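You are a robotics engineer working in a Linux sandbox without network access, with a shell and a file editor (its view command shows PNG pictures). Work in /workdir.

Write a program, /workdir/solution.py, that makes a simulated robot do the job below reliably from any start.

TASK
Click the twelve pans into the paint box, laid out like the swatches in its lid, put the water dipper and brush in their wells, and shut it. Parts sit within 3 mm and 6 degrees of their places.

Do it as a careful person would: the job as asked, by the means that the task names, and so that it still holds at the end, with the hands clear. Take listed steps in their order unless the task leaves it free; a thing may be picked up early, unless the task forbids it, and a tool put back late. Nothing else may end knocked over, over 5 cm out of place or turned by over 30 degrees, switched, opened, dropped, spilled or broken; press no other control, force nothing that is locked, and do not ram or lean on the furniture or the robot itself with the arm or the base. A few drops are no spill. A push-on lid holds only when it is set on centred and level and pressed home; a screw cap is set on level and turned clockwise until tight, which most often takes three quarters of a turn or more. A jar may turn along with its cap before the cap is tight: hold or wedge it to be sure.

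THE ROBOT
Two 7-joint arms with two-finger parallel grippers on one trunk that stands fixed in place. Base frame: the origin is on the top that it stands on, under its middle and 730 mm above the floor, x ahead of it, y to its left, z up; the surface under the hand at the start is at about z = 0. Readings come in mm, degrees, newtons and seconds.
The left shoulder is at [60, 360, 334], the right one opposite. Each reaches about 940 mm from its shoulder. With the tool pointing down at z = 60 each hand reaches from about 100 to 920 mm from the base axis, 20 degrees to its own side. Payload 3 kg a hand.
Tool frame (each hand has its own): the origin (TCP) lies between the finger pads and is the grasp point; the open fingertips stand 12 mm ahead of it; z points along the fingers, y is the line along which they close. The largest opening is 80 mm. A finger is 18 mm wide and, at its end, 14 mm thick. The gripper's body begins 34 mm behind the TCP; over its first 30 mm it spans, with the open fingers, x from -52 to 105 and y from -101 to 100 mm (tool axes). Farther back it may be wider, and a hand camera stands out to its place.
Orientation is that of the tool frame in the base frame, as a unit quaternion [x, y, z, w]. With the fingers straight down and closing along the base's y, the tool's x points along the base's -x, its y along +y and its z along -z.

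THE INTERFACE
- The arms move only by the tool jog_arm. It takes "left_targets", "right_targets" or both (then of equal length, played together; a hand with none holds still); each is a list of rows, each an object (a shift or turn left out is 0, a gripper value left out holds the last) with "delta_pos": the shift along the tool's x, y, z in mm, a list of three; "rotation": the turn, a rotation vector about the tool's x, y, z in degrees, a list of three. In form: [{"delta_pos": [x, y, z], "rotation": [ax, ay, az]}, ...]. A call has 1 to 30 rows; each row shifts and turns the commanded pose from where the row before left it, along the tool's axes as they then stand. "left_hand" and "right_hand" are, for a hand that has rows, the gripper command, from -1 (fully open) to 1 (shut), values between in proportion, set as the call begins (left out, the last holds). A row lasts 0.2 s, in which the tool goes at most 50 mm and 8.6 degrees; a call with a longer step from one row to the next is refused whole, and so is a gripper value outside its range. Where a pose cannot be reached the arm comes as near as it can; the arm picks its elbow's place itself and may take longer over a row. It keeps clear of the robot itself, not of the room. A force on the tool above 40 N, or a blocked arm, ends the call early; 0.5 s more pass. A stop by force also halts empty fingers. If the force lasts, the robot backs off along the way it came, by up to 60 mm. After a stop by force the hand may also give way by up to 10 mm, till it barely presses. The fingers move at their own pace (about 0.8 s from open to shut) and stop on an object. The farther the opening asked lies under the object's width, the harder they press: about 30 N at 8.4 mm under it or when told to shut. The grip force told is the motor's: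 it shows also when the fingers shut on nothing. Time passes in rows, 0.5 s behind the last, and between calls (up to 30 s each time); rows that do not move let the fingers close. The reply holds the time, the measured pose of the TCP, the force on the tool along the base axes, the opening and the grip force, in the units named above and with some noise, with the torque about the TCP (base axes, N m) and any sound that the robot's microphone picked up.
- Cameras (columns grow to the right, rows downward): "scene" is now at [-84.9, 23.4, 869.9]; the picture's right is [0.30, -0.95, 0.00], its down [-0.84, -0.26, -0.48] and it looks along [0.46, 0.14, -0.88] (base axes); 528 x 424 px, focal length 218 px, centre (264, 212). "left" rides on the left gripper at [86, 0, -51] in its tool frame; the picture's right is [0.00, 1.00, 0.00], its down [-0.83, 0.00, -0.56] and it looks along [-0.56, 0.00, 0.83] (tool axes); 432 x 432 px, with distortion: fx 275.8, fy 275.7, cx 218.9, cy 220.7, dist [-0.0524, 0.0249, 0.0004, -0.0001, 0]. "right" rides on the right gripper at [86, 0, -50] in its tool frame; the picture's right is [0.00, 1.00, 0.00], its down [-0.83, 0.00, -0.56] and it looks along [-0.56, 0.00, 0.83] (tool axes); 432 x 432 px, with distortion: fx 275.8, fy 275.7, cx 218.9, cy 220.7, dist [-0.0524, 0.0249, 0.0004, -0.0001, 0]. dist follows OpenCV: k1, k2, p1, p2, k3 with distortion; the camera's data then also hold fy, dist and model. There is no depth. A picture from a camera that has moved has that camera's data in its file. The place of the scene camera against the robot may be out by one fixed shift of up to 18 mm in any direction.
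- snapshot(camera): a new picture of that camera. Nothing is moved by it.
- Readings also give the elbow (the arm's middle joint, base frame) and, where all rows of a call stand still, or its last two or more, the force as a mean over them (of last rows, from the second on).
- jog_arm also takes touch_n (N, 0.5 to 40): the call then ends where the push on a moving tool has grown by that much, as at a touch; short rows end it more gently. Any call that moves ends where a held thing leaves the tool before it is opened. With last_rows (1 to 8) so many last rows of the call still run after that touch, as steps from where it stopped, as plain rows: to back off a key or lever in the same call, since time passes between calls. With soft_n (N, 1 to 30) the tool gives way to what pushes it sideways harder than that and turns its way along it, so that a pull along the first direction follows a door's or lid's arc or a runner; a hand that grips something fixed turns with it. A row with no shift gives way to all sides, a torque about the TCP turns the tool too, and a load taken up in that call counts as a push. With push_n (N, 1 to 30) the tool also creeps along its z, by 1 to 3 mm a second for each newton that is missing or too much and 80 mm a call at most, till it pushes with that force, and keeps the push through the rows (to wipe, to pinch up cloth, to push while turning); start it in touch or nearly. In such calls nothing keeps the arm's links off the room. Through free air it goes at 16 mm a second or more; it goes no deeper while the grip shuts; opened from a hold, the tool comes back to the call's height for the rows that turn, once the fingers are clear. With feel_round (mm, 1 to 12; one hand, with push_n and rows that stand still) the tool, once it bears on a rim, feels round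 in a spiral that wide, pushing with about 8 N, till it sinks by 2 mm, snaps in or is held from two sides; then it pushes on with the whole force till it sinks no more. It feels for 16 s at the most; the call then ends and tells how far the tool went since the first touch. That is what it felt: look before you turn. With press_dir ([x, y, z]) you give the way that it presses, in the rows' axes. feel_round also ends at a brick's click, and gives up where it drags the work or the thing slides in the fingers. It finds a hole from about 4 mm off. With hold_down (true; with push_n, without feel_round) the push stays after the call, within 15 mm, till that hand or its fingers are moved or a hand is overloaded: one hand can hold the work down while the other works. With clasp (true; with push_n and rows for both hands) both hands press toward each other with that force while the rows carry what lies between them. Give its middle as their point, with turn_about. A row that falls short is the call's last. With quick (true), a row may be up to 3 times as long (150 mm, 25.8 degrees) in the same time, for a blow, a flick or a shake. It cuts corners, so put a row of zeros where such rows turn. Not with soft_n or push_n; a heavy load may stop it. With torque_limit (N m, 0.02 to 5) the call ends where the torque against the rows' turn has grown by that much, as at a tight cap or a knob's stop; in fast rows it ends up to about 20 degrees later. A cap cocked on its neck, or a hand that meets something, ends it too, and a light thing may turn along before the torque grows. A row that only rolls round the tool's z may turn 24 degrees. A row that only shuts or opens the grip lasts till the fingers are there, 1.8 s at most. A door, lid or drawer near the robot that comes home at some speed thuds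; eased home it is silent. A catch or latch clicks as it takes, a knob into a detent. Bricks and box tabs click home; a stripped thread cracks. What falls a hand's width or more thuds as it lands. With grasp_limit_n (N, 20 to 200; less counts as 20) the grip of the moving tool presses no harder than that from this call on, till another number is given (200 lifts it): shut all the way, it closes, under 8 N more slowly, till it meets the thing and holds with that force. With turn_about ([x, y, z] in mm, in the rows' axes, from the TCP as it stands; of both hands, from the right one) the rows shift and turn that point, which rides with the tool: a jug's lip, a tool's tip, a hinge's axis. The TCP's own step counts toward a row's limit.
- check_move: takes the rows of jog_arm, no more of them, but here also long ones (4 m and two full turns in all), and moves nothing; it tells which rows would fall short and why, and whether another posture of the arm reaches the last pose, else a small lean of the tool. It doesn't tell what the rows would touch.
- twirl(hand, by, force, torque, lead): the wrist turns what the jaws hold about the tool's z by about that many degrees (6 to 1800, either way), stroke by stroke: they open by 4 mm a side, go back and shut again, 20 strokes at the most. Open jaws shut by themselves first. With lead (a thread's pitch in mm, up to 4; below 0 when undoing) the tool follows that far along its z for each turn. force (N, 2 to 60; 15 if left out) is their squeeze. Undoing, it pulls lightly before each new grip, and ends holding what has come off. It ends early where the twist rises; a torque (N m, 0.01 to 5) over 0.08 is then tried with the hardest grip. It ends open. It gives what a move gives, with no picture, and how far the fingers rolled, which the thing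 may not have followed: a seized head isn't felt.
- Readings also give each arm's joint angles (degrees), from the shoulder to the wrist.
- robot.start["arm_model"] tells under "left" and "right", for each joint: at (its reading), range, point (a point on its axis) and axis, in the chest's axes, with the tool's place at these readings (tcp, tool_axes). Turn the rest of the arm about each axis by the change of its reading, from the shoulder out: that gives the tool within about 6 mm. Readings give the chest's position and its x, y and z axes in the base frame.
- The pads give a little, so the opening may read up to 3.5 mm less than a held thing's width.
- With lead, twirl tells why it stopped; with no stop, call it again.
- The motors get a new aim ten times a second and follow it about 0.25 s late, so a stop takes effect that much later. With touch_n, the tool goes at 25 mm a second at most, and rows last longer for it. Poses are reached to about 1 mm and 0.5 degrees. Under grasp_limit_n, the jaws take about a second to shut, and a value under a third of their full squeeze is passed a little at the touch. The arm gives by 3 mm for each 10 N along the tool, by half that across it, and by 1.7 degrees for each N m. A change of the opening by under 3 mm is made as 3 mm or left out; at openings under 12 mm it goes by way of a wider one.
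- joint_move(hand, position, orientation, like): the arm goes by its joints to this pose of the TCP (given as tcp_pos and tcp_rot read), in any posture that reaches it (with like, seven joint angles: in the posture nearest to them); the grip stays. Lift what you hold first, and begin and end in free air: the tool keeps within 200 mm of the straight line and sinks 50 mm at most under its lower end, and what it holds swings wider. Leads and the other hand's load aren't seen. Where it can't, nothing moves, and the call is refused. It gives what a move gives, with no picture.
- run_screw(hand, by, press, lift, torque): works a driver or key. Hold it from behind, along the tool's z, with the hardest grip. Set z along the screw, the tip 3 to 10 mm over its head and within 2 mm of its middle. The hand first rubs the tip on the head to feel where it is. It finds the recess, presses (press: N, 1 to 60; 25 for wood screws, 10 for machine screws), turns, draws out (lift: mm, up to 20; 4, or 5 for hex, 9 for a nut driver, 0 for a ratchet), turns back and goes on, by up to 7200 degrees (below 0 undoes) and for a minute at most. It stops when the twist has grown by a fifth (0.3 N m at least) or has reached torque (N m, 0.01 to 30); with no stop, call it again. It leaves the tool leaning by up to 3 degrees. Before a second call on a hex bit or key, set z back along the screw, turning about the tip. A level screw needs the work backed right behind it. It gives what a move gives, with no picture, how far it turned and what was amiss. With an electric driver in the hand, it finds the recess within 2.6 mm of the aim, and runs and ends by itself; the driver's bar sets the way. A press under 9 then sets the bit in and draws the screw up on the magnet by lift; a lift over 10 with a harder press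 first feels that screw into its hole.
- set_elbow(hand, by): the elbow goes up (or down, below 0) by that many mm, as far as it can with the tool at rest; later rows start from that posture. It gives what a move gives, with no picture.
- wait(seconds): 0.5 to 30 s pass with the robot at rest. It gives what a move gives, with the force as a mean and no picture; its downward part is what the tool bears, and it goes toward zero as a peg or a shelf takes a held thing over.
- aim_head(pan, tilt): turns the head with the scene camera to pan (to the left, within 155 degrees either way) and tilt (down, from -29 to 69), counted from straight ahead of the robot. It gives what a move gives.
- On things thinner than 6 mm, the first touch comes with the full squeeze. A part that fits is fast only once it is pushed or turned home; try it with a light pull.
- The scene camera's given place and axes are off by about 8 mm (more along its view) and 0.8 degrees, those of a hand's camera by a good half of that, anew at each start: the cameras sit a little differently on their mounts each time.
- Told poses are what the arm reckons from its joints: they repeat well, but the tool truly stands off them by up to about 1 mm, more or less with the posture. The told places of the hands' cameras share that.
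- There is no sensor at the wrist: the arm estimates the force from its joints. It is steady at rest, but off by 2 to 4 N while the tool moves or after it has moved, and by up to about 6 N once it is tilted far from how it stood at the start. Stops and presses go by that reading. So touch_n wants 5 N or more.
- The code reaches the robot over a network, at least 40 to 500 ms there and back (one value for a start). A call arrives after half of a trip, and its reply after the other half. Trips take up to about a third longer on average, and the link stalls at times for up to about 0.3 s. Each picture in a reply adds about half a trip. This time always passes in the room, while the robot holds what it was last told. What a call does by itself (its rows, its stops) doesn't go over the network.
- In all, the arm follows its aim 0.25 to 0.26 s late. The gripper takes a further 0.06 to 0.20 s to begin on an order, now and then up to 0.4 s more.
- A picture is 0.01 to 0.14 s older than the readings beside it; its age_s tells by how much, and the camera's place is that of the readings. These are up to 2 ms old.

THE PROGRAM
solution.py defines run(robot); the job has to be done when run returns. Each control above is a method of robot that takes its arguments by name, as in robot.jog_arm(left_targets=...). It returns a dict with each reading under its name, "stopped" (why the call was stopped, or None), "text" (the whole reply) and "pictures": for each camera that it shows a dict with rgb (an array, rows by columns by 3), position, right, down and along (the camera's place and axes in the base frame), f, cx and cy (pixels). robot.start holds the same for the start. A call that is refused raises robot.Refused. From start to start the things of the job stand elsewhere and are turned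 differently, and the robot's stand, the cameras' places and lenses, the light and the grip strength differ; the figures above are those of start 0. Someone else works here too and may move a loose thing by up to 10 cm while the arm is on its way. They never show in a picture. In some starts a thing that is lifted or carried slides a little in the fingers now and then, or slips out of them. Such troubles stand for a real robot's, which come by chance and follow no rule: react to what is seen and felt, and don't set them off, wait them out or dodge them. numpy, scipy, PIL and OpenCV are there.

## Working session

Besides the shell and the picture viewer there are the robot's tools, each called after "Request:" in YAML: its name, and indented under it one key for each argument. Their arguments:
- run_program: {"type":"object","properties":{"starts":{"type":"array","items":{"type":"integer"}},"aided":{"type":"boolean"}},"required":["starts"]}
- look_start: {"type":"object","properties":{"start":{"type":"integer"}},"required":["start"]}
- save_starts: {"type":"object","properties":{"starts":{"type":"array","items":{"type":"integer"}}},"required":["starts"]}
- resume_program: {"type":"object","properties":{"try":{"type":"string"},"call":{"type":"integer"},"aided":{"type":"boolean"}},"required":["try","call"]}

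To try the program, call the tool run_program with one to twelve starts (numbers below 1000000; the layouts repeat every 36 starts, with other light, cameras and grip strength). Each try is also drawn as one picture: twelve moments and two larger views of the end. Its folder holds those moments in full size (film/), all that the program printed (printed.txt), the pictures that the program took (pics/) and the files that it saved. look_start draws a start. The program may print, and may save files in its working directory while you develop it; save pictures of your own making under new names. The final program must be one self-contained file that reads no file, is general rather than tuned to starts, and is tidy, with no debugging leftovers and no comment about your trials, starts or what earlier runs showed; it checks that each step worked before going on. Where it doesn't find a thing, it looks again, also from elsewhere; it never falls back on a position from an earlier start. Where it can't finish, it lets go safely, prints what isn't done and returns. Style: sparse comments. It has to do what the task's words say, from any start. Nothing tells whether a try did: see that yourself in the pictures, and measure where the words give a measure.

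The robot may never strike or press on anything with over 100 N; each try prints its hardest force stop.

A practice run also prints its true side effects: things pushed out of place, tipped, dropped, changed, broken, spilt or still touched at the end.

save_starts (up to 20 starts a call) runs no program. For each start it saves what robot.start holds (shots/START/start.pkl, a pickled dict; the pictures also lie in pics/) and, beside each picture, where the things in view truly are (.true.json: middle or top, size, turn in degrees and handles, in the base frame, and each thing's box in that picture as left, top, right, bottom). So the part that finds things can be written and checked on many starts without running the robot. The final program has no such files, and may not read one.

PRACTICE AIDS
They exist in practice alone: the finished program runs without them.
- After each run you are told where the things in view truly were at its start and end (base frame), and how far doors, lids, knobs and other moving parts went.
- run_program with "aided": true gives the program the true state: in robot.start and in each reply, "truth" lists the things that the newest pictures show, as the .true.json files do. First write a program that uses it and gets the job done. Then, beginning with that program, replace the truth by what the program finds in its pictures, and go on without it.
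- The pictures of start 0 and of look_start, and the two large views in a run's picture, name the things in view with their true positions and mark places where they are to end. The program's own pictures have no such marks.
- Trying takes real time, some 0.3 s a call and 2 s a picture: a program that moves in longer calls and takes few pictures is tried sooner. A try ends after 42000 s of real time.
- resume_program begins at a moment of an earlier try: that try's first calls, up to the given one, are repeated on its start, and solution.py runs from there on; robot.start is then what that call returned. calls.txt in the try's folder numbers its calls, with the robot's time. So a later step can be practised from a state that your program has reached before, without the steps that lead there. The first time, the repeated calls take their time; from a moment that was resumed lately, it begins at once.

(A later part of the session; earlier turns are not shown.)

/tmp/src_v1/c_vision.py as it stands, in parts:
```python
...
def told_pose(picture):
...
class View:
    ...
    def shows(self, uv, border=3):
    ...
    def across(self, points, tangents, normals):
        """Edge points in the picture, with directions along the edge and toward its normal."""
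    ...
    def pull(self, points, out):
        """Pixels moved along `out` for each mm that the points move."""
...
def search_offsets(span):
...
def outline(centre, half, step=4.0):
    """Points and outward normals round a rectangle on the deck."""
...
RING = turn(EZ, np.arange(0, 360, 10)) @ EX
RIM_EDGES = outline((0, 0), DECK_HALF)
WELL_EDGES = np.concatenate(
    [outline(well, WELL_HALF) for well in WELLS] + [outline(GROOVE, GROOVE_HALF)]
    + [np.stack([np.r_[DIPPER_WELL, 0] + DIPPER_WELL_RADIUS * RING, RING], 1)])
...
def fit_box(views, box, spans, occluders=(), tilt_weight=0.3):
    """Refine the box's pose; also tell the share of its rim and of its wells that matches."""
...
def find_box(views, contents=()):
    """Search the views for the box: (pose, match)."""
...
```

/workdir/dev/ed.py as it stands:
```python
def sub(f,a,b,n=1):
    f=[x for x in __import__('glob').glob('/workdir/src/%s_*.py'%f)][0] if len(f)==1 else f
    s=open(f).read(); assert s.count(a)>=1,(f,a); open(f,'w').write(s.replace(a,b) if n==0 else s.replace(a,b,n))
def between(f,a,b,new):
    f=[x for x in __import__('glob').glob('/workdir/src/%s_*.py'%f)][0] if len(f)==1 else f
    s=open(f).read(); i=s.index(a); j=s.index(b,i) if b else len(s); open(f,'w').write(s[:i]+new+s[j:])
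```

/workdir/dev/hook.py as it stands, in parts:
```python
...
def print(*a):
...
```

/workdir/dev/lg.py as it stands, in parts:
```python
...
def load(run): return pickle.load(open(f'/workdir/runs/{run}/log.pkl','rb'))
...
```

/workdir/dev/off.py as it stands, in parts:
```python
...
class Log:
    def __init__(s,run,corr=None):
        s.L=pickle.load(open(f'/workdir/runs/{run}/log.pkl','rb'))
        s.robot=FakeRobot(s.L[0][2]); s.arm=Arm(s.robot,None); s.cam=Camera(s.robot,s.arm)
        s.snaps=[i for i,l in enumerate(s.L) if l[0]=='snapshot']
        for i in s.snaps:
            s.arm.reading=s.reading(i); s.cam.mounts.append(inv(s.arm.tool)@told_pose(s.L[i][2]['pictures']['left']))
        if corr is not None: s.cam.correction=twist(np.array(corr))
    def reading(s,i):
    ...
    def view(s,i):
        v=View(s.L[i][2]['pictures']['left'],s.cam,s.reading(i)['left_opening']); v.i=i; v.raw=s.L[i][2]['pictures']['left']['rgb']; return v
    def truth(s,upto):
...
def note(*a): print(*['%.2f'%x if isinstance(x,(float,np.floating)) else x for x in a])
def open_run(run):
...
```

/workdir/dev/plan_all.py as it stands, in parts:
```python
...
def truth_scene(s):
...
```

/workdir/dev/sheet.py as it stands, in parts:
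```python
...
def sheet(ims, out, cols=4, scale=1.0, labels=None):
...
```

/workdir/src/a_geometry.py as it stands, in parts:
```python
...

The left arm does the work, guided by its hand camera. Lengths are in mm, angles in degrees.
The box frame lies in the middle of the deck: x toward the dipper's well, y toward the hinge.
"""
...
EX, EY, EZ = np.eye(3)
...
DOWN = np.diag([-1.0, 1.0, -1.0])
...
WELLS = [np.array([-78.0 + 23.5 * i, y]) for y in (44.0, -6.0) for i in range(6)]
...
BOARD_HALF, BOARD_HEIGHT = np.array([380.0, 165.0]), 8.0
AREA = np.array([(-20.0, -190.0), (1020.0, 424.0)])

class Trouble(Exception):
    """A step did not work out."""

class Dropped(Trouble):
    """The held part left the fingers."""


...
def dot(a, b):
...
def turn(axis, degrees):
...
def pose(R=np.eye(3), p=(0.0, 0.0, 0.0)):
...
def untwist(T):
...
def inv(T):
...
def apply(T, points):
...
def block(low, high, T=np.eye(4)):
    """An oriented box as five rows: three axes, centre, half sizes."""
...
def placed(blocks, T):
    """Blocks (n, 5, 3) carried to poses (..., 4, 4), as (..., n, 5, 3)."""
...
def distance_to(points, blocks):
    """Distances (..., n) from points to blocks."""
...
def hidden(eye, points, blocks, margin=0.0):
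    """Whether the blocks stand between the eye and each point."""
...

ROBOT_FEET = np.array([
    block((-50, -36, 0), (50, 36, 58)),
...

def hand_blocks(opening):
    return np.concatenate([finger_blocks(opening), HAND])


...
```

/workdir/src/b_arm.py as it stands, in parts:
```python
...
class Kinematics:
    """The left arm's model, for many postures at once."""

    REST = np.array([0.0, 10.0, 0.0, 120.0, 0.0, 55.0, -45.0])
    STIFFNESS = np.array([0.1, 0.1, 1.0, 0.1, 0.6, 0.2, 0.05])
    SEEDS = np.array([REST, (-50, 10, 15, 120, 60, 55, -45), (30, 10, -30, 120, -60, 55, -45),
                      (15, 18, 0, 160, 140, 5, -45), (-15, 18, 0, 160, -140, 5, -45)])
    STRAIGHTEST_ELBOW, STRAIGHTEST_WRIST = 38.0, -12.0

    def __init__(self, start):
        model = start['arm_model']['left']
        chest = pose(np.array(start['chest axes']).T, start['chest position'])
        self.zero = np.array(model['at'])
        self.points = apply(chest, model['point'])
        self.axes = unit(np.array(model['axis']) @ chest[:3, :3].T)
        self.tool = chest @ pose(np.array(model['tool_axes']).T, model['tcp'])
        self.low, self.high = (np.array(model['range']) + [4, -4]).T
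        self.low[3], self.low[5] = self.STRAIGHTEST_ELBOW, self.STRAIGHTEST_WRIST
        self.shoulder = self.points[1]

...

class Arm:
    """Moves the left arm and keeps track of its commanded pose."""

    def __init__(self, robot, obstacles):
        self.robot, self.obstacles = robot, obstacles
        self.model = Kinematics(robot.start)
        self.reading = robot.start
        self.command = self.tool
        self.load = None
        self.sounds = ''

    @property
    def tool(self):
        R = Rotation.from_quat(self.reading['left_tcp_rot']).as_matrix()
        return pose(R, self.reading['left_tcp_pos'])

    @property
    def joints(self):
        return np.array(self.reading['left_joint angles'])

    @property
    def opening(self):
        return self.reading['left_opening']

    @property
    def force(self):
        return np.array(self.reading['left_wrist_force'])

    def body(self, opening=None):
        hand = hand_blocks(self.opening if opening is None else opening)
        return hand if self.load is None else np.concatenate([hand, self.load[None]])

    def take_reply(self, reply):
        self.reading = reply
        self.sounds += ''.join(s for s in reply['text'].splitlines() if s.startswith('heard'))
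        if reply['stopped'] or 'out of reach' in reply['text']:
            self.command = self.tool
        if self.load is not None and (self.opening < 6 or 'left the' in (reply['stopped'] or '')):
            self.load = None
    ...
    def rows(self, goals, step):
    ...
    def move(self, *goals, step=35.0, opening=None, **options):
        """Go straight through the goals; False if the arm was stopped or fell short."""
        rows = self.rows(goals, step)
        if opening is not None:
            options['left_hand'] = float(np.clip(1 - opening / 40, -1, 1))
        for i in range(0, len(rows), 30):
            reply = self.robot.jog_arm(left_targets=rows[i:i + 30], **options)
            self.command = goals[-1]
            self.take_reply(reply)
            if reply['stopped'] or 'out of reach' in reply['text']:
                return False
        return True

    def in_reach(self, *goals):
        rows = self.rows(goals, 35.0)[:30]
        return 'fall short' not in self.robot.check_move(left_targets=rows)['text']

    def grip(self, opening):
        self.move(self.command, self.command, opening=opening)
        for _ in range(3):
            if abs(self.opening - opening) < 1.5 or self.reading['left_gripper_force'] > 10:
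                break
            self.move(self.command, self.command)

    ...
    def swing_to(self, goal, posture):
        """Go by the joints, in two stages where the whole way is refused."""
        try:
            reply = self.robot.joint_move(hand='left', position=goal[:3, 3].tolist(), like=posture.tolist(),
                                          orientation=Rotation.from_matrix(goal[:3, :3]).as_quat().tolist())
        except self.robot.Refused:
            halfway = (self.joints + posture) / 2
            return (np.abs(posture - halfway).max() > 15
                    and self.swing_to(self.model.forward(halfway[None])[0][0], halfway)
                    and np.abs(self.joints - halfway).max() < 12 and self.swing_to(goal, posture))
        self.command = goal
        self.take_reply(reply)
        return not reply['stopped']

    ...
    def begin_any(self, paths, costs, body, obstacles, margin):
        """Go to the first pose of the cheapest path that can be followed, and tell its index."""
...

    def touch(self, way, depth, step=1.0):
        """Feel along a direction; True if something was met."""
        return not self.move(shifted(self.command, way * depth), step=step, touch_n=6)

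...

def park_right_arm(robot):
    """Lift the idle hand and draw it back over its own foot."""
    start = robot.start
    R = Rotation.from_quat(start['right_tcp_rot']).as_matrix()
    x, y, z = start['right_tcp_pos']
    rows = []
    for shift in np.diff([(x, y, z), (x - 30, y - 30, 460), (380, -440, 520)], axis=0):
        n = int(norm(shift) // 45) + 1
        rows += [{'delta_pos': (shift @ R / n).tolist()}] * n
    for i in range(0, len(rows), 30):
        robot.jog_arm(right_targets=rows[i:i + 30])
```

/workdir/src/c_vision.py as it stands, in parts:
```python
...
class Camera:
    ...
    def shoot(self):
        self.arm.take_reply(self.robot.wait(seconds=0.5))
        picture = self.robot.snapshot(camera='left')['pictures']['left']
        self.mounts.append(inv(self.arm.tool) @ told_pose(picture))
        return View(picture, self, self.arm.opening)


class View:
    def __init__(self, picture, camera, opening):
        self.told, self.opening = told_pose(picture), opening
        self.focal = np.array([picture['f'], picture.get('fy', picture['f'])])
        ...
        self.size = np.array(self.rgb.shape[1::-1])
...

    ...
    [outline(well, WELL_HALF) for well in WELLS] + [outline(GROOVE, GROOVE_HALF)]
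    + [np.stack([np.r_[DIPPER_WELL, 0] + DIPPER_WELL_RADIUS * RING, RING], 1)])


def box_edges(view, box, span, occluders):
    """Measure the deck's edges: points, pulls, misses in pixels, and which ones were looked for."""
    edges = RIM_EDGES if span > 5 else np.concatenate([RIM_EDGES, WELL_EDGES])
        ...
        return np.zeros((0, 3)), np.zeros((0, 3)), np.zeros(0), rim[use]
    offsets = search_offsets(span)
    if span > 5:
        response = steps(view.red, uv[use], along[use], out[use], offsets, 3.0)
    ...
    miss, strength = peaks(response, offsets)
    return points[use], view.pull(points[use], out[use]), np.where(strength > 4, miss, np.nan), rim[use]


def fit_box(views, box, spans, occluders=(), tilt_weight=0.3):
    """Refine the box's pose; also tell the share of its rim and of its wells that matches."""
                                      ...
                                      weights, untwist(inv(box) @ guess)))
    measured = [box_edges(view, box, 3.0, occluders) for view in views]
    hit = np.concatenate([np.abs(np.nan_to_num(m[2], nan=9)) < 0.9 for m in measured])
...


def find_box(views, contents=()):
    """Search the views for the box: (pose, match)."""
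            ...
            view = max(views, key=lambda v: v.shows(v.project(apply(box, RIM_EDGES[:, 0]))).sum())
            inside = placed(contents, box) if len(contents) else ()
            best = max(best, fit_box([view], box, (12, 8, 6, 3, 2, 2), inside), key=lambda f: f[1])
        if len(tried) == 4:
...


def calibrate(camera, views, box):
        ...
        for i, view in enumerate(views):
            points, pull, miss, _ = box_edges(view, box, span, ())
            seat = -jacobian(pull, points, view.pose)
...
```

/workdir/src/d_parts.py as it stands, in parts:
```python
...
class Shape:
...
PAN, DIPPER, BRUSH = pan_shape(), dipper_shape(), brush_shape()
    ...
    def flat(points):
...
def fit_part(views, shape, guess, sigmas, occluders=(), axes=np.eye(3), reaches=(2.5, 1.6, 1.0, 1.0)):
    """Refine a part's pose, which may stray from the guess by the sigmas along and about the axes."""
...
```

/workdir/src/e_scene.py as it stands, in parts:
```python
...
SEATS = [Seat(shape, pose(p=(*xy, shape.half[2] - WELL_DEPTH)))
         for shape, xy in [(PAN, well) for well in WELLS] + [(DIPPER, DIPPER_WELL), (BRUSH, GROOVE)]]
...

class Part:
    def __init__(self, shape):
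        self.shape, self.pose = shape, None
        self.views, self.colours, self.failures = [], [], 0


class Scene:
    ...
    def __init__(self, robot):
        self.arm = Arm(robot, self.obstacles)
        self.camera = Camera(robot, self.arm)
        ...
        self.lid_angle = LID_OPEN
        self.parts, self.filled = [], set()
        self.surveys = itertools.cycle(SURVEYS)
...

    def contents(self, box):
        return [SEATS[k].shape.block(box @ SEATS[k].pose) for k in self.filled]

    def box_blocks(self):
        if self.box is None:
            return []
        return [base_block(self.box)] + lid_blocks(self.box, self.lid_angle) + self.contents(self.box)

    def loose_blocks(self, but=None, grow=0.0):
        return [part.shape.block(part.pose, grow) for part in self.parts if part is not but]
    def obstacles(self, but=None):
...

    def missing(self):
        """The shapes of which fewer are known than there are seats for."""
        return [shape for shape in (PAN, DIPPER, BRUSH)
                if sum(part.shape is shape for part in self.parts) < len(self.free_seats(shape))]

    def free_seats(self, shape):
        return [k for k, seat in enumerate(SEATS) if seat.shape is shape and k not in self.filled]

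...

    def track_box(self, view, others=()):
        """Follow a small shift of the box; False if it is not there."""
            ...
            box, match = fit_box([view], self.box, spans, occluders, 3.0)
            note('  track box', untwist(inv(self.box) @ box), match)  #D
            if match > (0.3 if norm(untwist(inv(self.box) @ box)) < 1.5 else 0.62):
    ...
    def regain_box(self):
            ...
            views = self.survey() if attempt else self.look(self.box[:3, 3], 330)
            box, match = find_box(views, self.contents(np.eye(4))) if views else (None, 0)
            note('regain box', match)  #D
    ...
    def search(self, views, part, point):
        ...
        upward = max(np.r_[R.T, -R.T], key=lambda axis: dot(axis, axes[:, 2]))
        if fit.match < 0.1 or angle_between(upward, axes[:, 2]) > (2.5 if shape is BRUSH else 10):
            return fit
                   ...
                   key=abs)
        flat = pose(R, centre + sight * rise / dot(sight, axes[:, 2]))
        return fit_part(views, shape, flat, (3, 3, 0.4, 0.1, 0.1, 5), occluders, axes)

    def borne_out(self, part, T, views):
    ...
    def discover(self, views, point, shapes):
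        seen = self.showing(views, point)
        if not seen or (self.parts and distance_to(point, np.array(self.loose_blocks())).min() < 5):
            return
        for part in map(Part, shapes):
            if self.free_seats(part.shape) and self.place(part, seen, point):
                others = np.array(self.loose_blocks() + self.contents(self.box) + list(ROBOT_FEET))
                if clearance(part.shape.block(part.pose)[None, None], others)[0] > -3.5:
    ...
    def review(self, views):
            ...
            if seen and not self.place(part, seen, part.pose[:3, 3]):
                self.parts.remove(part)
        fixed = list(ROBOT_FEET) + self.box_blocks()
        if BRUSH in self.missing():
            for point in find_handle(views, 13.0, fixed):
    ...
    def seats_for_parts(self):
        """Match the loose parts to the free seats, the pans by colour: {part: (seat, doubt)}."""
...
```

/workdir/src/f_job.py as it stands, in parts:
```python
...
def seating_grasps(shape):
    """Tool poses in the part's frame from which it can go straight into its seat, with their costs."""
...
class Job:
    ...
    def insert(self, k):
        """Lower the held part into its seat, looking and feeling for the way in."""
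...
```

View /workdir/v/a.png

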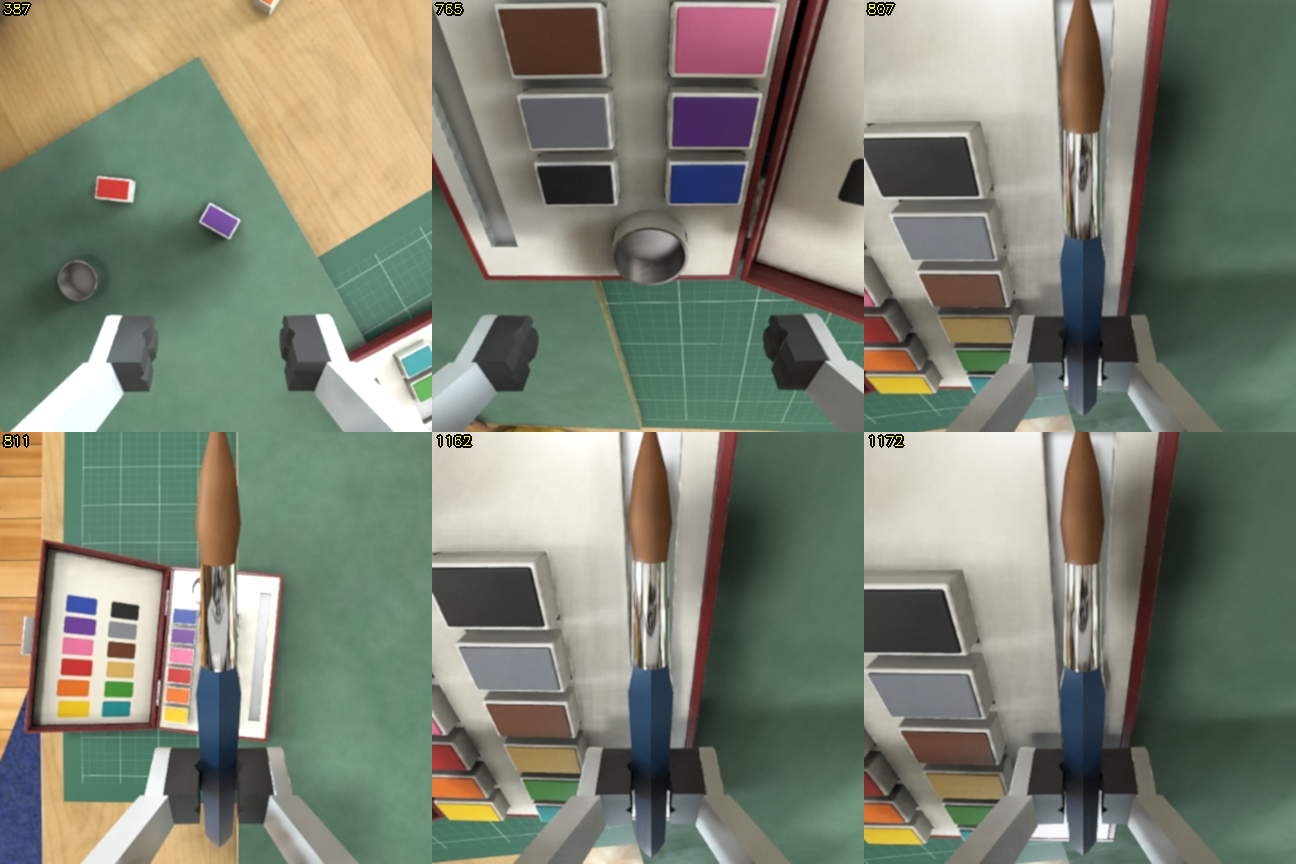

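```bash
cd /workdir && python3 - <<'E'
import sys; sys.path.insert(0,'dev')
from plan_all import *
def tr(s):
    o={}
    for f in glob.glob(f'/workdir/shots/{s}/**/*.true.json',recursive=True):
        j=json.load(open(f))
        for t in (j if isinstance(j,list) else j.get('things',j.get('truth'))): o[t['name']]=t
    return o
for s in (0,2,14,35,15,19):
    o=tr(s); print(s, truth_scene(s).board[:2,3])
    for n,t in o.items():
        if 'pan' not in n: print('  ',n,{k:v for k,v in t.items() if k not in('name','box','box_px')})
st=pickle.load(open('shots/14/start.pkl','rb'))
for k,v in st['arm_model']['right'].items(): print(k,v)
print(st['arm_model']['left']['range'])
E
python3 - <<'E'
import sys; sys.path.insert(0,'/workdir/dev')
import pickle
from sheet import sheet
sheet([pickle.load(open(f'/workdir/shots/{s}/start.pkl','rb'))['pictures']['scene']['rgb'] for s in (0,14,35,15)],'/workdir/v/a.png',2,1.4,[0,14,35,15])
E
```

```text
0 [450.  10.]
   paint box {'centre': [441.0, 216.0, 12.0], 'size': [200.0, 135.0, 14.0], 'yaw': 39.0, 'tilt': 3, 'foot_top_z': [0.0, 24.0]}
   water dipper {'centre': [148.0, -27.0, 17.0], 'size': [34.0, 34.0, 17.0], 'yaw': 91.0, 'tilt': 0, 'foot_top_z': [8.0, 25.0]}
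   watercolor brush {'centre': [724.0, -17.0, 14.0], 'size': [150.0, 13.0, 11.0], 'yaw': 162.0, 'tilt': 0, 'foot_top_z': [8.0, 19.0]}
   green project board {'centre': [450.0, 10.0, 4.0], 'size': [760.0, 330.0, 8.0], 'yaw': -180.0, 'tilt': 0, 'foot_top_z': [0.0, 8.0]}
2 [550.  10.]
   paint box {'centre': [574.0, 199.0, 12.0], 'size': [200.0, 135.0, 14.0], 'yaw': -6.0, 'tilt': 4, 'foot_top_z': [0.0, 25.0]}
   water dipper {'centre': [293.0, -14.0, 17.0], 'size': [34.0, 34.0, 17.0], 'yaw': 149.0, 'tilt': 0, 'foot_top_z': [8.0, 25.0]}
   watercolor brush {'centre': [862.0, -39.0, 14.0], 'size': [150.0, 13.0, 11.0], 'yaw': 28.0, 'tilt': 0, 'foot_top_z': [8.0, 19.0]}
   paint box lid {'centre': [588.0, 335.0, 34.0], 'handles': [[595.0, 396.0, 72.0]], 'moves': 'turns', 'axis': [-0.99, 0.1, -0.01], 'pivot': [582.0, 267.0, 15.0], 'now': 150.0, 'shut_open': [0.0, 150.0]}
14 [550.  10.]
   paint box {'centre': [566.0, 133.0, 15.0], 'size': [200.0, 135.0, 14.0], 'yaw': 9.0, 'tilt': 1, 'foot_top_z': [7.0, 24.0]}
   water dipper {'centre': [267.0, -21.0, 17.0], 'size': [34.0, 34.0, 17.0], 'yaw': -155.0, 'tilt': 0, 'foot_top_z': [8.0, 25.0]}
   watercolor brush {'centre': [865.0, -46.0, 14.0], 'size': [150.0, 13.0, 11.0], 'yaw': 63.0, 'tilt': 0, 'foot_top_z': [8.0, 19.0]}
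   paint box lid {'centre': [545.0, 267.0, 44.0], 'handles': [[535.0, 325.0, 85.0]], 'moves': 'turns', 'axis': [-0.99, -0.16, 0.01], 'pivot': [555.0, 201.0, 21.0], 'now': 150.0, 'shut_open': [0.0, 150.0]}
   green project board {'centre': [550.0, 10.0, 4.0], 'size': [760.0, 330.0, 8.0], 'yaw': -180.0, 'tilt': 0, 'foot_top_z': [0.0, 8.0]}
35 [550.  60.]
   paint box {'centre': [550.0, 150.0, 15.0], 'size': [200.0, 135.0, 14.0], 'yaw': -180.0, 'tilt': 0, 'foot_top_z': [8.0, 22.0]}
   water dipper {'centre': [323.0, -12.0, 17.0], 'size': [34.0, 34.0, 17.0], 'yaw': 96.0, 'tilt': 0, 'foot_top_z': [8.0, 25.0]}
   watercolor brush {'centre': [862.0, -14.0, 14.0], 'size': [150.0, 13.0, 11.0], 'yaw': -130.0, 'tilt': 0, 'foot_top_z': [8.0, 19.0]}
   paint box lid {'centre': [550.0, 15.0, 46.0], 'handles': [[550.0, -43.0, 87.0]], 'moves': 'turns', 'axis': [1.0, 0.0, 0.0], 'pivot': [550.0, 82.0, 22.0], 'now': 150.0, 'shut_open': [0.0, 150.0]}
   paint box leaflet {'centre': [515.0, -254.0, 133.0], 'size': [420.0, 193.0, 265.0], 'yaw': -168.0, 'tilt': 0, 'foot_top_z': [0.0, 265.0]}
   green project board {'centre': [550.0, 60.0, 4.0], 'size': [760.0, 330.0, 8.0], 'yaw': -180.0, 'tilt': 0, 'foot_top_z': [0.0, 8.0]}
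15 [550.  10.]
   paint box {'centre': [560.0, 208.0, 13.0], 'size': [200.0, 135.0, 14.0], 'yaw': 36.0, 'tilt': 3, 'foot_top_z': [0.0, 25.0]}
   water dipper {'centre': [317.0, -93.0, 17.0], 'size': [34.0, 34.0, 17.0], 'yaw': -156.0, 'tilt': 0, 'foot_top_z': [8.0, 25.0]}
   watercolor brush {'centre': [835.0, -37.0, 14.0], 'size': [150.0, 13.0, 11.0], 'yaw': 54.0, 'tilt': 0, 'foot_top_z': [8.0, 19.0]}
   green project board {'centre': [550.0, 10.0, 4.0], 'size': [760.0, 330.0, 8.0], 'yaw': -180.0, 'tilt': 0, 'foot_top_z': [0.0, 8.0]}
19 [550.  60.]
   paint box {'centre': [550.0, 150.0, 15.0], 'size': [200.0, 135.0, 14.0], 'yaw': -180.0, 'tilt': 0, 'foot_top_z': [8.0, 22.0]}
   water dipper {'centre': [246.0, 21.0, 17.0], 'size': [34.0, 34.0, 17.0], 'yaw': 143.0, 'tilt': 0, 'foot_top_z': [8.0, 25.0]}
   watercolor brush {'centre': [761.0, 84.0, 14.0], 'size': [150.0, 13.0, 11.0], 'yaw': -151.0, 'tilt': 0, 'foot_top_z': [8.0, 19.0]}
   paint box lid {'centre': [550.0, 15.0, 46.0], 'handles': [[550.0, -43.0, 87.0]], 'moves': 'turns', 'axis': [1.0, 0.0, 0.0], 'pivot': [550.0, 82.0, 22.0], 'now': 150.0, 'shut_open': [0.0, 150.0]}
at [24.91, 23.9, 5.54, 87.42, -2.43, 68.79, 30.87]
range [[-164.0, 164.0], [-99.0, 99.0], [-164.0, 164.0], [6.0, 174.0], [-164.0, 164.0], [-33.0, 179.0], [-209.0, 119.0]]
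point [[60.0, -360.0, 0.0], [60.0, -360.0, 0.0], [176.1, -306.1, 288.9], [240.8, -267.2, 255.7], [575.6, -71.3, 193.7], [575.6, -71.3, 193.7], [651.1, -26.2, 86.7]]
axis [[0.0, 0.0, 1.0], [-0.4212, 0.907, 0.0], [0.3674, 0.1706, 0.9143], [-0.4993, 0.8655, 0.0391], [0.8004, 0.4781, -0.3616], [-0.5129, 0.8584, -0.0005], [0.0003, -0.0003, -1.0]]
slides [False, False, False, False, False, False, False]
tcp [651.2, -26.3, -13.3]
tool_axes [[-1.0, 0.0001, -0.0003], [0.0001, 1.0, -0.0003], [0.0003, -0.0003, -1.0]]
[[-164.0, 164.0], [-99.0, 99.0], [-164.0, 164.0], [6.0, 174.0], [-164.0, 164.0], [-33.0, 179.0], [-209.0, 119.0]]
```

View /workdir/v/a.png

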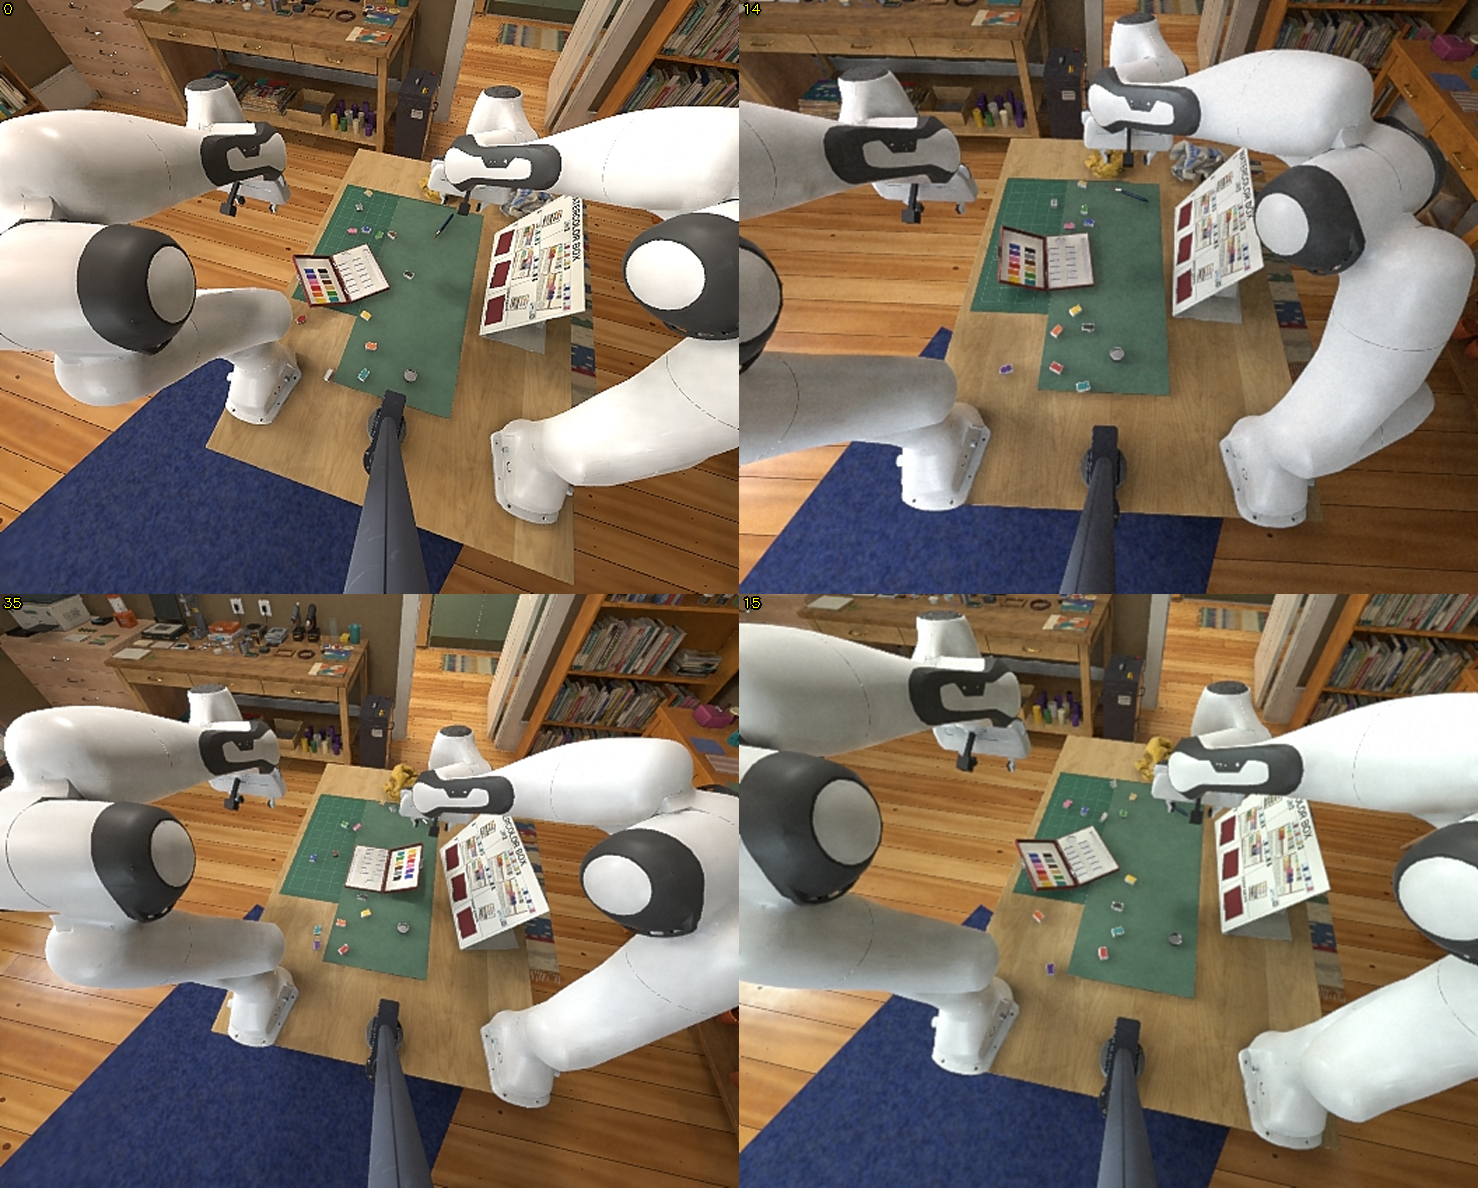

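```bash
cd /workdir && cp -r src /tmp/src_013 && python3 - <<'E'
import sys; sys.path.insert(0,'dev')
from ed import *
# geometry
sub('a','''The left arm does the work, guided by its hand camera. Lengths are in mm, angles in degrees.
The box frame''','''The left arm does the work, guided by its hand camera; the right one only fetches what lies
out of the left one's reach. Lengths are in mm, angles in degrees.
The box frame''')
sub('a','''class Dropped(Trouble):''','''class OutOfReach(Trouble):
    """The hand has no way to a part."""


class Dropped(Trouble):''')
between('a','ROBOT_FEET = np','def hand_blocks','''MAST = np.array([
    block((-50, -36, 0), (50, 36, 58)),
    block((-36, -50, 0), (36, 50, 58)),
    block((-110, -24, 58), (77, 24, 108)),
    block((-90, -20, 108), (18, 20, 900))])
FOOT = np.array([block((-95, -90, 0), (135, 90, 30)), block((-60, -65, 30), (125, 65, 260))])
ROBOT_FEET = np.concatenate([MAST] + [placed(FOOT, pose(p=y * EY)) for y in (360, -360)])


''')
# arm
sub('b','"""The left arm\'s model, for many postures at once."""','"""An arm\'s model, for many postures at once."""')
sub('b','''    def __init__(self, start):
        model = start['arm_model']['left']''','''    def __init__(self, start, side):
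        model = start['arm_model'][side]''')
between('b','class Arm:','    def body(self','''class Arm:
    """Moves one arm and keeps track of its commanded pose."""

    def __init__(self, robot, side, obstacles):
        self.robot, self.side, self.obstacles = robot, side, obstacles
        self.model = Kinematics(robot.start, side)
        self.reading = robot.start
        self.command = self.tool
        self.load = None
        self.sounds = ''

    def read(self, name):
        return np.array(self.reading[f'{self.side}_{name}'])

    @property
    def tool(self):
        return pose(Rotation.from_quat(self.read('tcp_rot')).as_matrix(), self.read('tcp_pos'))

    @property
    def joints(self):
        return self.read('joint angles')

    @property
    def opening(self):
        return float(self.read('opening'))

    @property
    def force(self):
        return self.read('wrist_force')

''')
sub('b',"options['left_hand']","options[f'{self.side}_hand']")
sub('b',"self.robot.jog_arm(left_targets=rows[i:i + 30], **options)","self.robot.jog_arm(**{f'{self.side}_targets': rows[i:i + 30]}, **options)")
sub('b',"self.robot.check_move(left_targets=rows)","self.robot.check_move(**{f'{self.side}_targets': rows})")
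sub('b',"self.reading['left_gripper_force']","self.read('gripper_force')")
sub('b',"hand='left', position","hand=self.side, position")
between('b','\n\ndef park_right_arm',None,'')
sub('b','''    def touch(self, way''','''    def park(self):
        """Raise the hand beside its own foot, out of the other arm's way."""
        goals = pose(turn(EZ, [0, 60, -60]) @ DOWN, (350, 1.35 * self.model.shoulder[1], 520))
        if self.begin_any(goals[:, None], np.zeros(3), self.body(), self.obstacles(), 16.0) is None:
            raise Trouble(f'the {self.side} arm could not make way')

    def touch(self, way''')
# vision
sub('c','return View(picture, self, self.arm.opening)','return View(picture, self, self.arm.opening, self.arm.load)')
sub('c','''    def __init__(self, picture, camera, opening):
        self.told, self.opening = told_pose(picture), opening''','''    def __init__(self, picture, camera, opening, load):
        self.told, self.opening, self.load = told_pose(picture), opening, load''')
between('c','def box_edges','    offsets = search_offsets(span)\n    if span > 5','''PAINT_EDGES = [outline(well, (8.35, 13.85)) + [7.4 * EZ, 0 * EZ] for well in WELLS]


def box_edges(view, box, span, filled=()):
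    """Measure the edges of the deck and of its pans: points, pulls, misses, and which are the rim's."""
    inner = [WELL_EDGES] + [paint for k, paint in enumerate(PAINT_EDGES) if k in filled]
    edges = RIM_EDGES if span > 5 else np.concatenate([RIM_EDGES] + inner)
    rim, paint = np.arange(len(edges)) < len(RIM_EDGES), edges[:, 0, 2] > 0
    points, normals = apply(box, edges[:, 0]), edges[:, 1] @ box[:3, :3].T
    uv, along, out = view.across(points, np.cross(box[:3, 2], normals), normals)
    occluders = contents(box, filled) + ([] if view.load is None else list(placed([view.load], view.tool)))
    use = view.shows(uv) & (rim | (dot(view.eye - points, normals) > 0))
    use &= ~hidden(view.eye, points + 2.5 * paint[:, None] * EZ, occluders, 1.5)
    if not use.any():
        return np.zeros((0, 3)), np.zeros((0, 3)), np.zeros(0), rim[use]
''')
sub('c','RING, RING], 1)])\n\n\nPAINT_EDGES','RING, RING], 1)])\nPAINT_EDGES')
sub('c','''    return points[use], view.pull(points[use], out[use]), np.where(strength > 4, miss, np.nan), rim[use]''',
'''    trust = np.where(paint[use], 0.35, 1.0)
    return (points[use], view.pull(points[use], out[use]) * trust[:, None],
            np.where(strength > 4, miss * trust, np.nan), rim[use])''')
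sub('c','def fit_box(views, box, spans, occluders=(), tilt_weight=0.3):','def fit_box(views, box, spans, filled=(), tilt_weight=0.3):')
sub('c','box_edges(view, box, span, occluders)\n','box_edges(view, box, span, filled)\n')
sub('c','box_edges(view, box, 3.0, occluders)','box_edges(view, box, 3.0, filled)')
sub('c','def find_box(views, contents=()):','def find_box(views, filled=()):')
sub('c','''            inside = placed(contents, box) if len(contents) else ()
''','')
sub('c','(12, 8, 6, 3, 2, 2), inside)','(12, 8, 6, 3, 2, 2), filled)')
sub('c','box_edges(view, box, span, ())','box_edges(view, box, span)')
# scene
sub('e','''class Part:
    def __init__(self, shape):
        self.shape, self.pose = shape, None
        self.views, self.colours, self.failures = [], [], 0
''','''def contents(box, filled):
    return [SEATS[k].shape.block(box @ SEATS[k].pose) for k in filled]


class Part:
    def __init__(self, shape, T=None, colours=()):
        self.shape, self.pose, self.colours = shape, T, list(colours)
        self.views, self.failures = [], 0
''')
sub('e',"Arm(robot, self.obstacles)","Arm(robot, 'left', self.obstacles)")
sub('e',"self.parts, self.filled = [], set()","self.parts, self.filled, self.leads = [], set(), []")
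between('e','    def contents(self','    def box_blocks','')
sub('e','self.contents(self.box)\n\n    def loose','contents(self.box, self.filled)\n\n    def loose')
sub('e','self.loose_blocks() + self.contents(self.box) +','self.loose_blocks() + contents(self.box, self.filled) +')
between('e','    def missing(self','    def free_seats','''    def missing(self):
        """The shapes that have a free seat for which no likely part is known."""
        served = {k for part, (k, doubt) in self.seats_for_parts().items()
                  if (doubt < 3 or not part.colours) and part.failures < 4}
        return [shape for shape in (PAN, DIPPER, BRUSH) if set(self.free_seats(shape)) - served]

''')
between('e','    def track_box','            note(\'  track box','''    def track_box(self, view):
        """Follow a small shift of the box; False if it is not there."""
        for spans in ((4, 2.5, 2), (30, 16, 8, 4, 2.5, 2)):
            box, match = fit_box([view], self.box, spans, self.filled, 3.0)
''')
sub('e','find_box(views, self.contents(np.eye(4)))','find_box(views, self.filled)')
sub('e','> (2.5 if shape is BRUSH else 10):','> 10:')
sub('e','''        flat = pose(R, centre + sight * rise / dot(sight, axes[:, 2]))
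        return fit_part(views, shape, flat, (3, 3, 0.4, 0.1, 0.1, 5), occluders, axes)
''','''        flat = fit_part(views, shape, pose(R, centre + sight * rise / dot(sight, axes[:, 2])),
                        (3, 3, 0.4, 0.1, 0.1, 5), occluders, axes)
        return fit if shape is BRUSH and fit.evidence > 1.25 * flat.evidence + 10 else flat
''')
sub('e','''        if not seen or (self.parts and distance_to(point, np.array(self.loose_blocks())).min() < 5):
            return
''','''        if not seen or any(distance_to(point, b[None]) < 5 for b in self.loose_blocks()):
            return
''')
sub('e','''                self.parts.remove(part)
''','''                self.parts.remove(part)
                self.leads.append(part.pose[:3, 3])
''')
sub('a','(1020.0, 424.0)','(970.0, 424.0)')
sub('dev/off.py',"Arm(s.robot,None)","Arm(s.robot,'left',None)")
sub('dev/off.py',"['left_opening']);","['left_opening'],None);")
E
cat > /tmp/t1.py <<'E'
import sys; sys.path.insert(0,'/workdir/dev')
from off import *
g=open_run(sys.argv[1]); box=g.box; filled=set(); done=set(); cur=None
for l in g.notes:
    m=re.match(r'\[(\d+)\] +(track box|seated|STOW)(.*)',l)
    if not m: continue
    i=int(m[1])
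    if m[2]=='seated': filled.add(int(m[3].split()[0])); continue
    if m[2]=='STOW': cur={'pan':PAN,'dipper':DIPPER,'brush':BRUSH}[m[3].split()[0]]; continue
    if i in done: continue
    done.add(i); v=g.view(i)
    if v.opening<70: v.load=cur.block(inv(seating_grasps(cur)[0][3 if cur is BRUSH else 0]))
    b,mt=fit_box([v],box,(4,2.5,2),filled,3.0)
    if len(filled)>7: print(i,len(filled),'%.0f'%v.opening,untwist(inv(box)@b),'%.2f'%mt,'was',m[3][-5:],b[:2,3])
    box=b
E
python3 /tmp/t1.py 013_start2
```

```text
562 8 29 [-1.03  0.07 -0.41 -0.19  0.28  0.06] 0.88 was  0.75 [575.69 198.48]
580 8 80 [ 0.22 -0.07  0.39 -0.03 -0.16  0.07] 0.92 was  0.81 [575.9  198.42]
598 9 29 [ 0.94  0.13  0.06  0.26 -0.18 -0.11] 0.94 was  0.87 [576.84 198.45]
618 9 80 [ 0.04 -0.1  -0.1  -0.03  0.01  0.03] 0.95 was  0.85 [576.88 198.35]
661 10 29 [-0.04  0.04 -0.02 -0.13 -0.01  0.01] 0.88 was  0.79 [576.84 198.39]
677 10 80 [0.32 0.08 0.04 0.02 0.05 0.05] 0.93 was  0.90 [577.17 198.44]
722 11 29 [-0.03 -0.02 -0.07  0.05 -0.09 -0.  ] 0.93 was  0.82 [577.13 198.42]
739 11 80 [ 0.61 -0.19 -0.    0.1   0.05  0.02] 0.95 was  0.83 [577.72 198.17]
758 12 33 [ 0.07 -0.16 -0.35 -0.07 -0.06  0.07] 0.83 was  0.83 [577.77 197.99]
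765 12 80 [-0.1   0.15  0.13  0.03 -0.05 -0.05] 0.81 was  0.81 [577.69 198.16]
807 13 12 [-0.91 -0.09  0.34  0.07  0.29  0.07] 0.83 was  0.25 [576.77 198.18]
846 13 12 [ 0.22 -0.18 -0.12 -0.02  0.05  0.03] 0.83 was  0.12 [576.98 197.97]
879 13 12 [-0.11  0.   -0.18 -0.01  0.02 -0.  ] 0.83 was  0.25 [576.87 197.97]
918 13 12 [-0.26 -0.03  0.04 -0.02 -0.01 -0.01] 0.83 was  0.19 [576.6  197.97]
951 13 12 [ 0.1   0.24  0.08  0.02  0.02 -0.  ] 0.83 was  0.25 [576.73 198.21]
990 13 12 [-0.07  0.08  0.01 -0.01 -0.02  0.  ] 0.83 was  0.25 [576.67 198.29]
1023 13 12 [-0.   -0.31  0.15 -0.01  0.   -0.02] 0.83 was  0.25 [576.64 197.99]
1062 13 12 [-0.23  0.16 -0.1   0.01  0.01  0.03] 0.83 was  0.20 [576.43 198.16]
1123 13 12 [ 0.27  0.    0.16 -0.01  0.   -0.03] 0.83 was  0.25 [576.7  198.15]
1162 13 12 [ 0.   -0.1  -0.17  0.01 -0.02 -0.  ] 0.83 was  0.44 [576.69 198.04]
1172 13 12 [ 0.32  0.28 -0.01  0.01 -0.   -0.01] 0.80 was  0.14 [577.03 198.28]
1205 13 12 [-0.27 -0.24  0.1  -0.01  0.02  0.02] 0.83 was  0.25 [576.74 198.07]
1244 13 12 [-0.04 -0.1  -0.15 -0.02 -0.01  0.01] 0.83 was  0.38 [576.69 197.96]
1277 13 12 [-0.11 -0.17  0.02  0.01  0.03  0.03] 0.83 was  0.25 [576.57 197.8 ]
```

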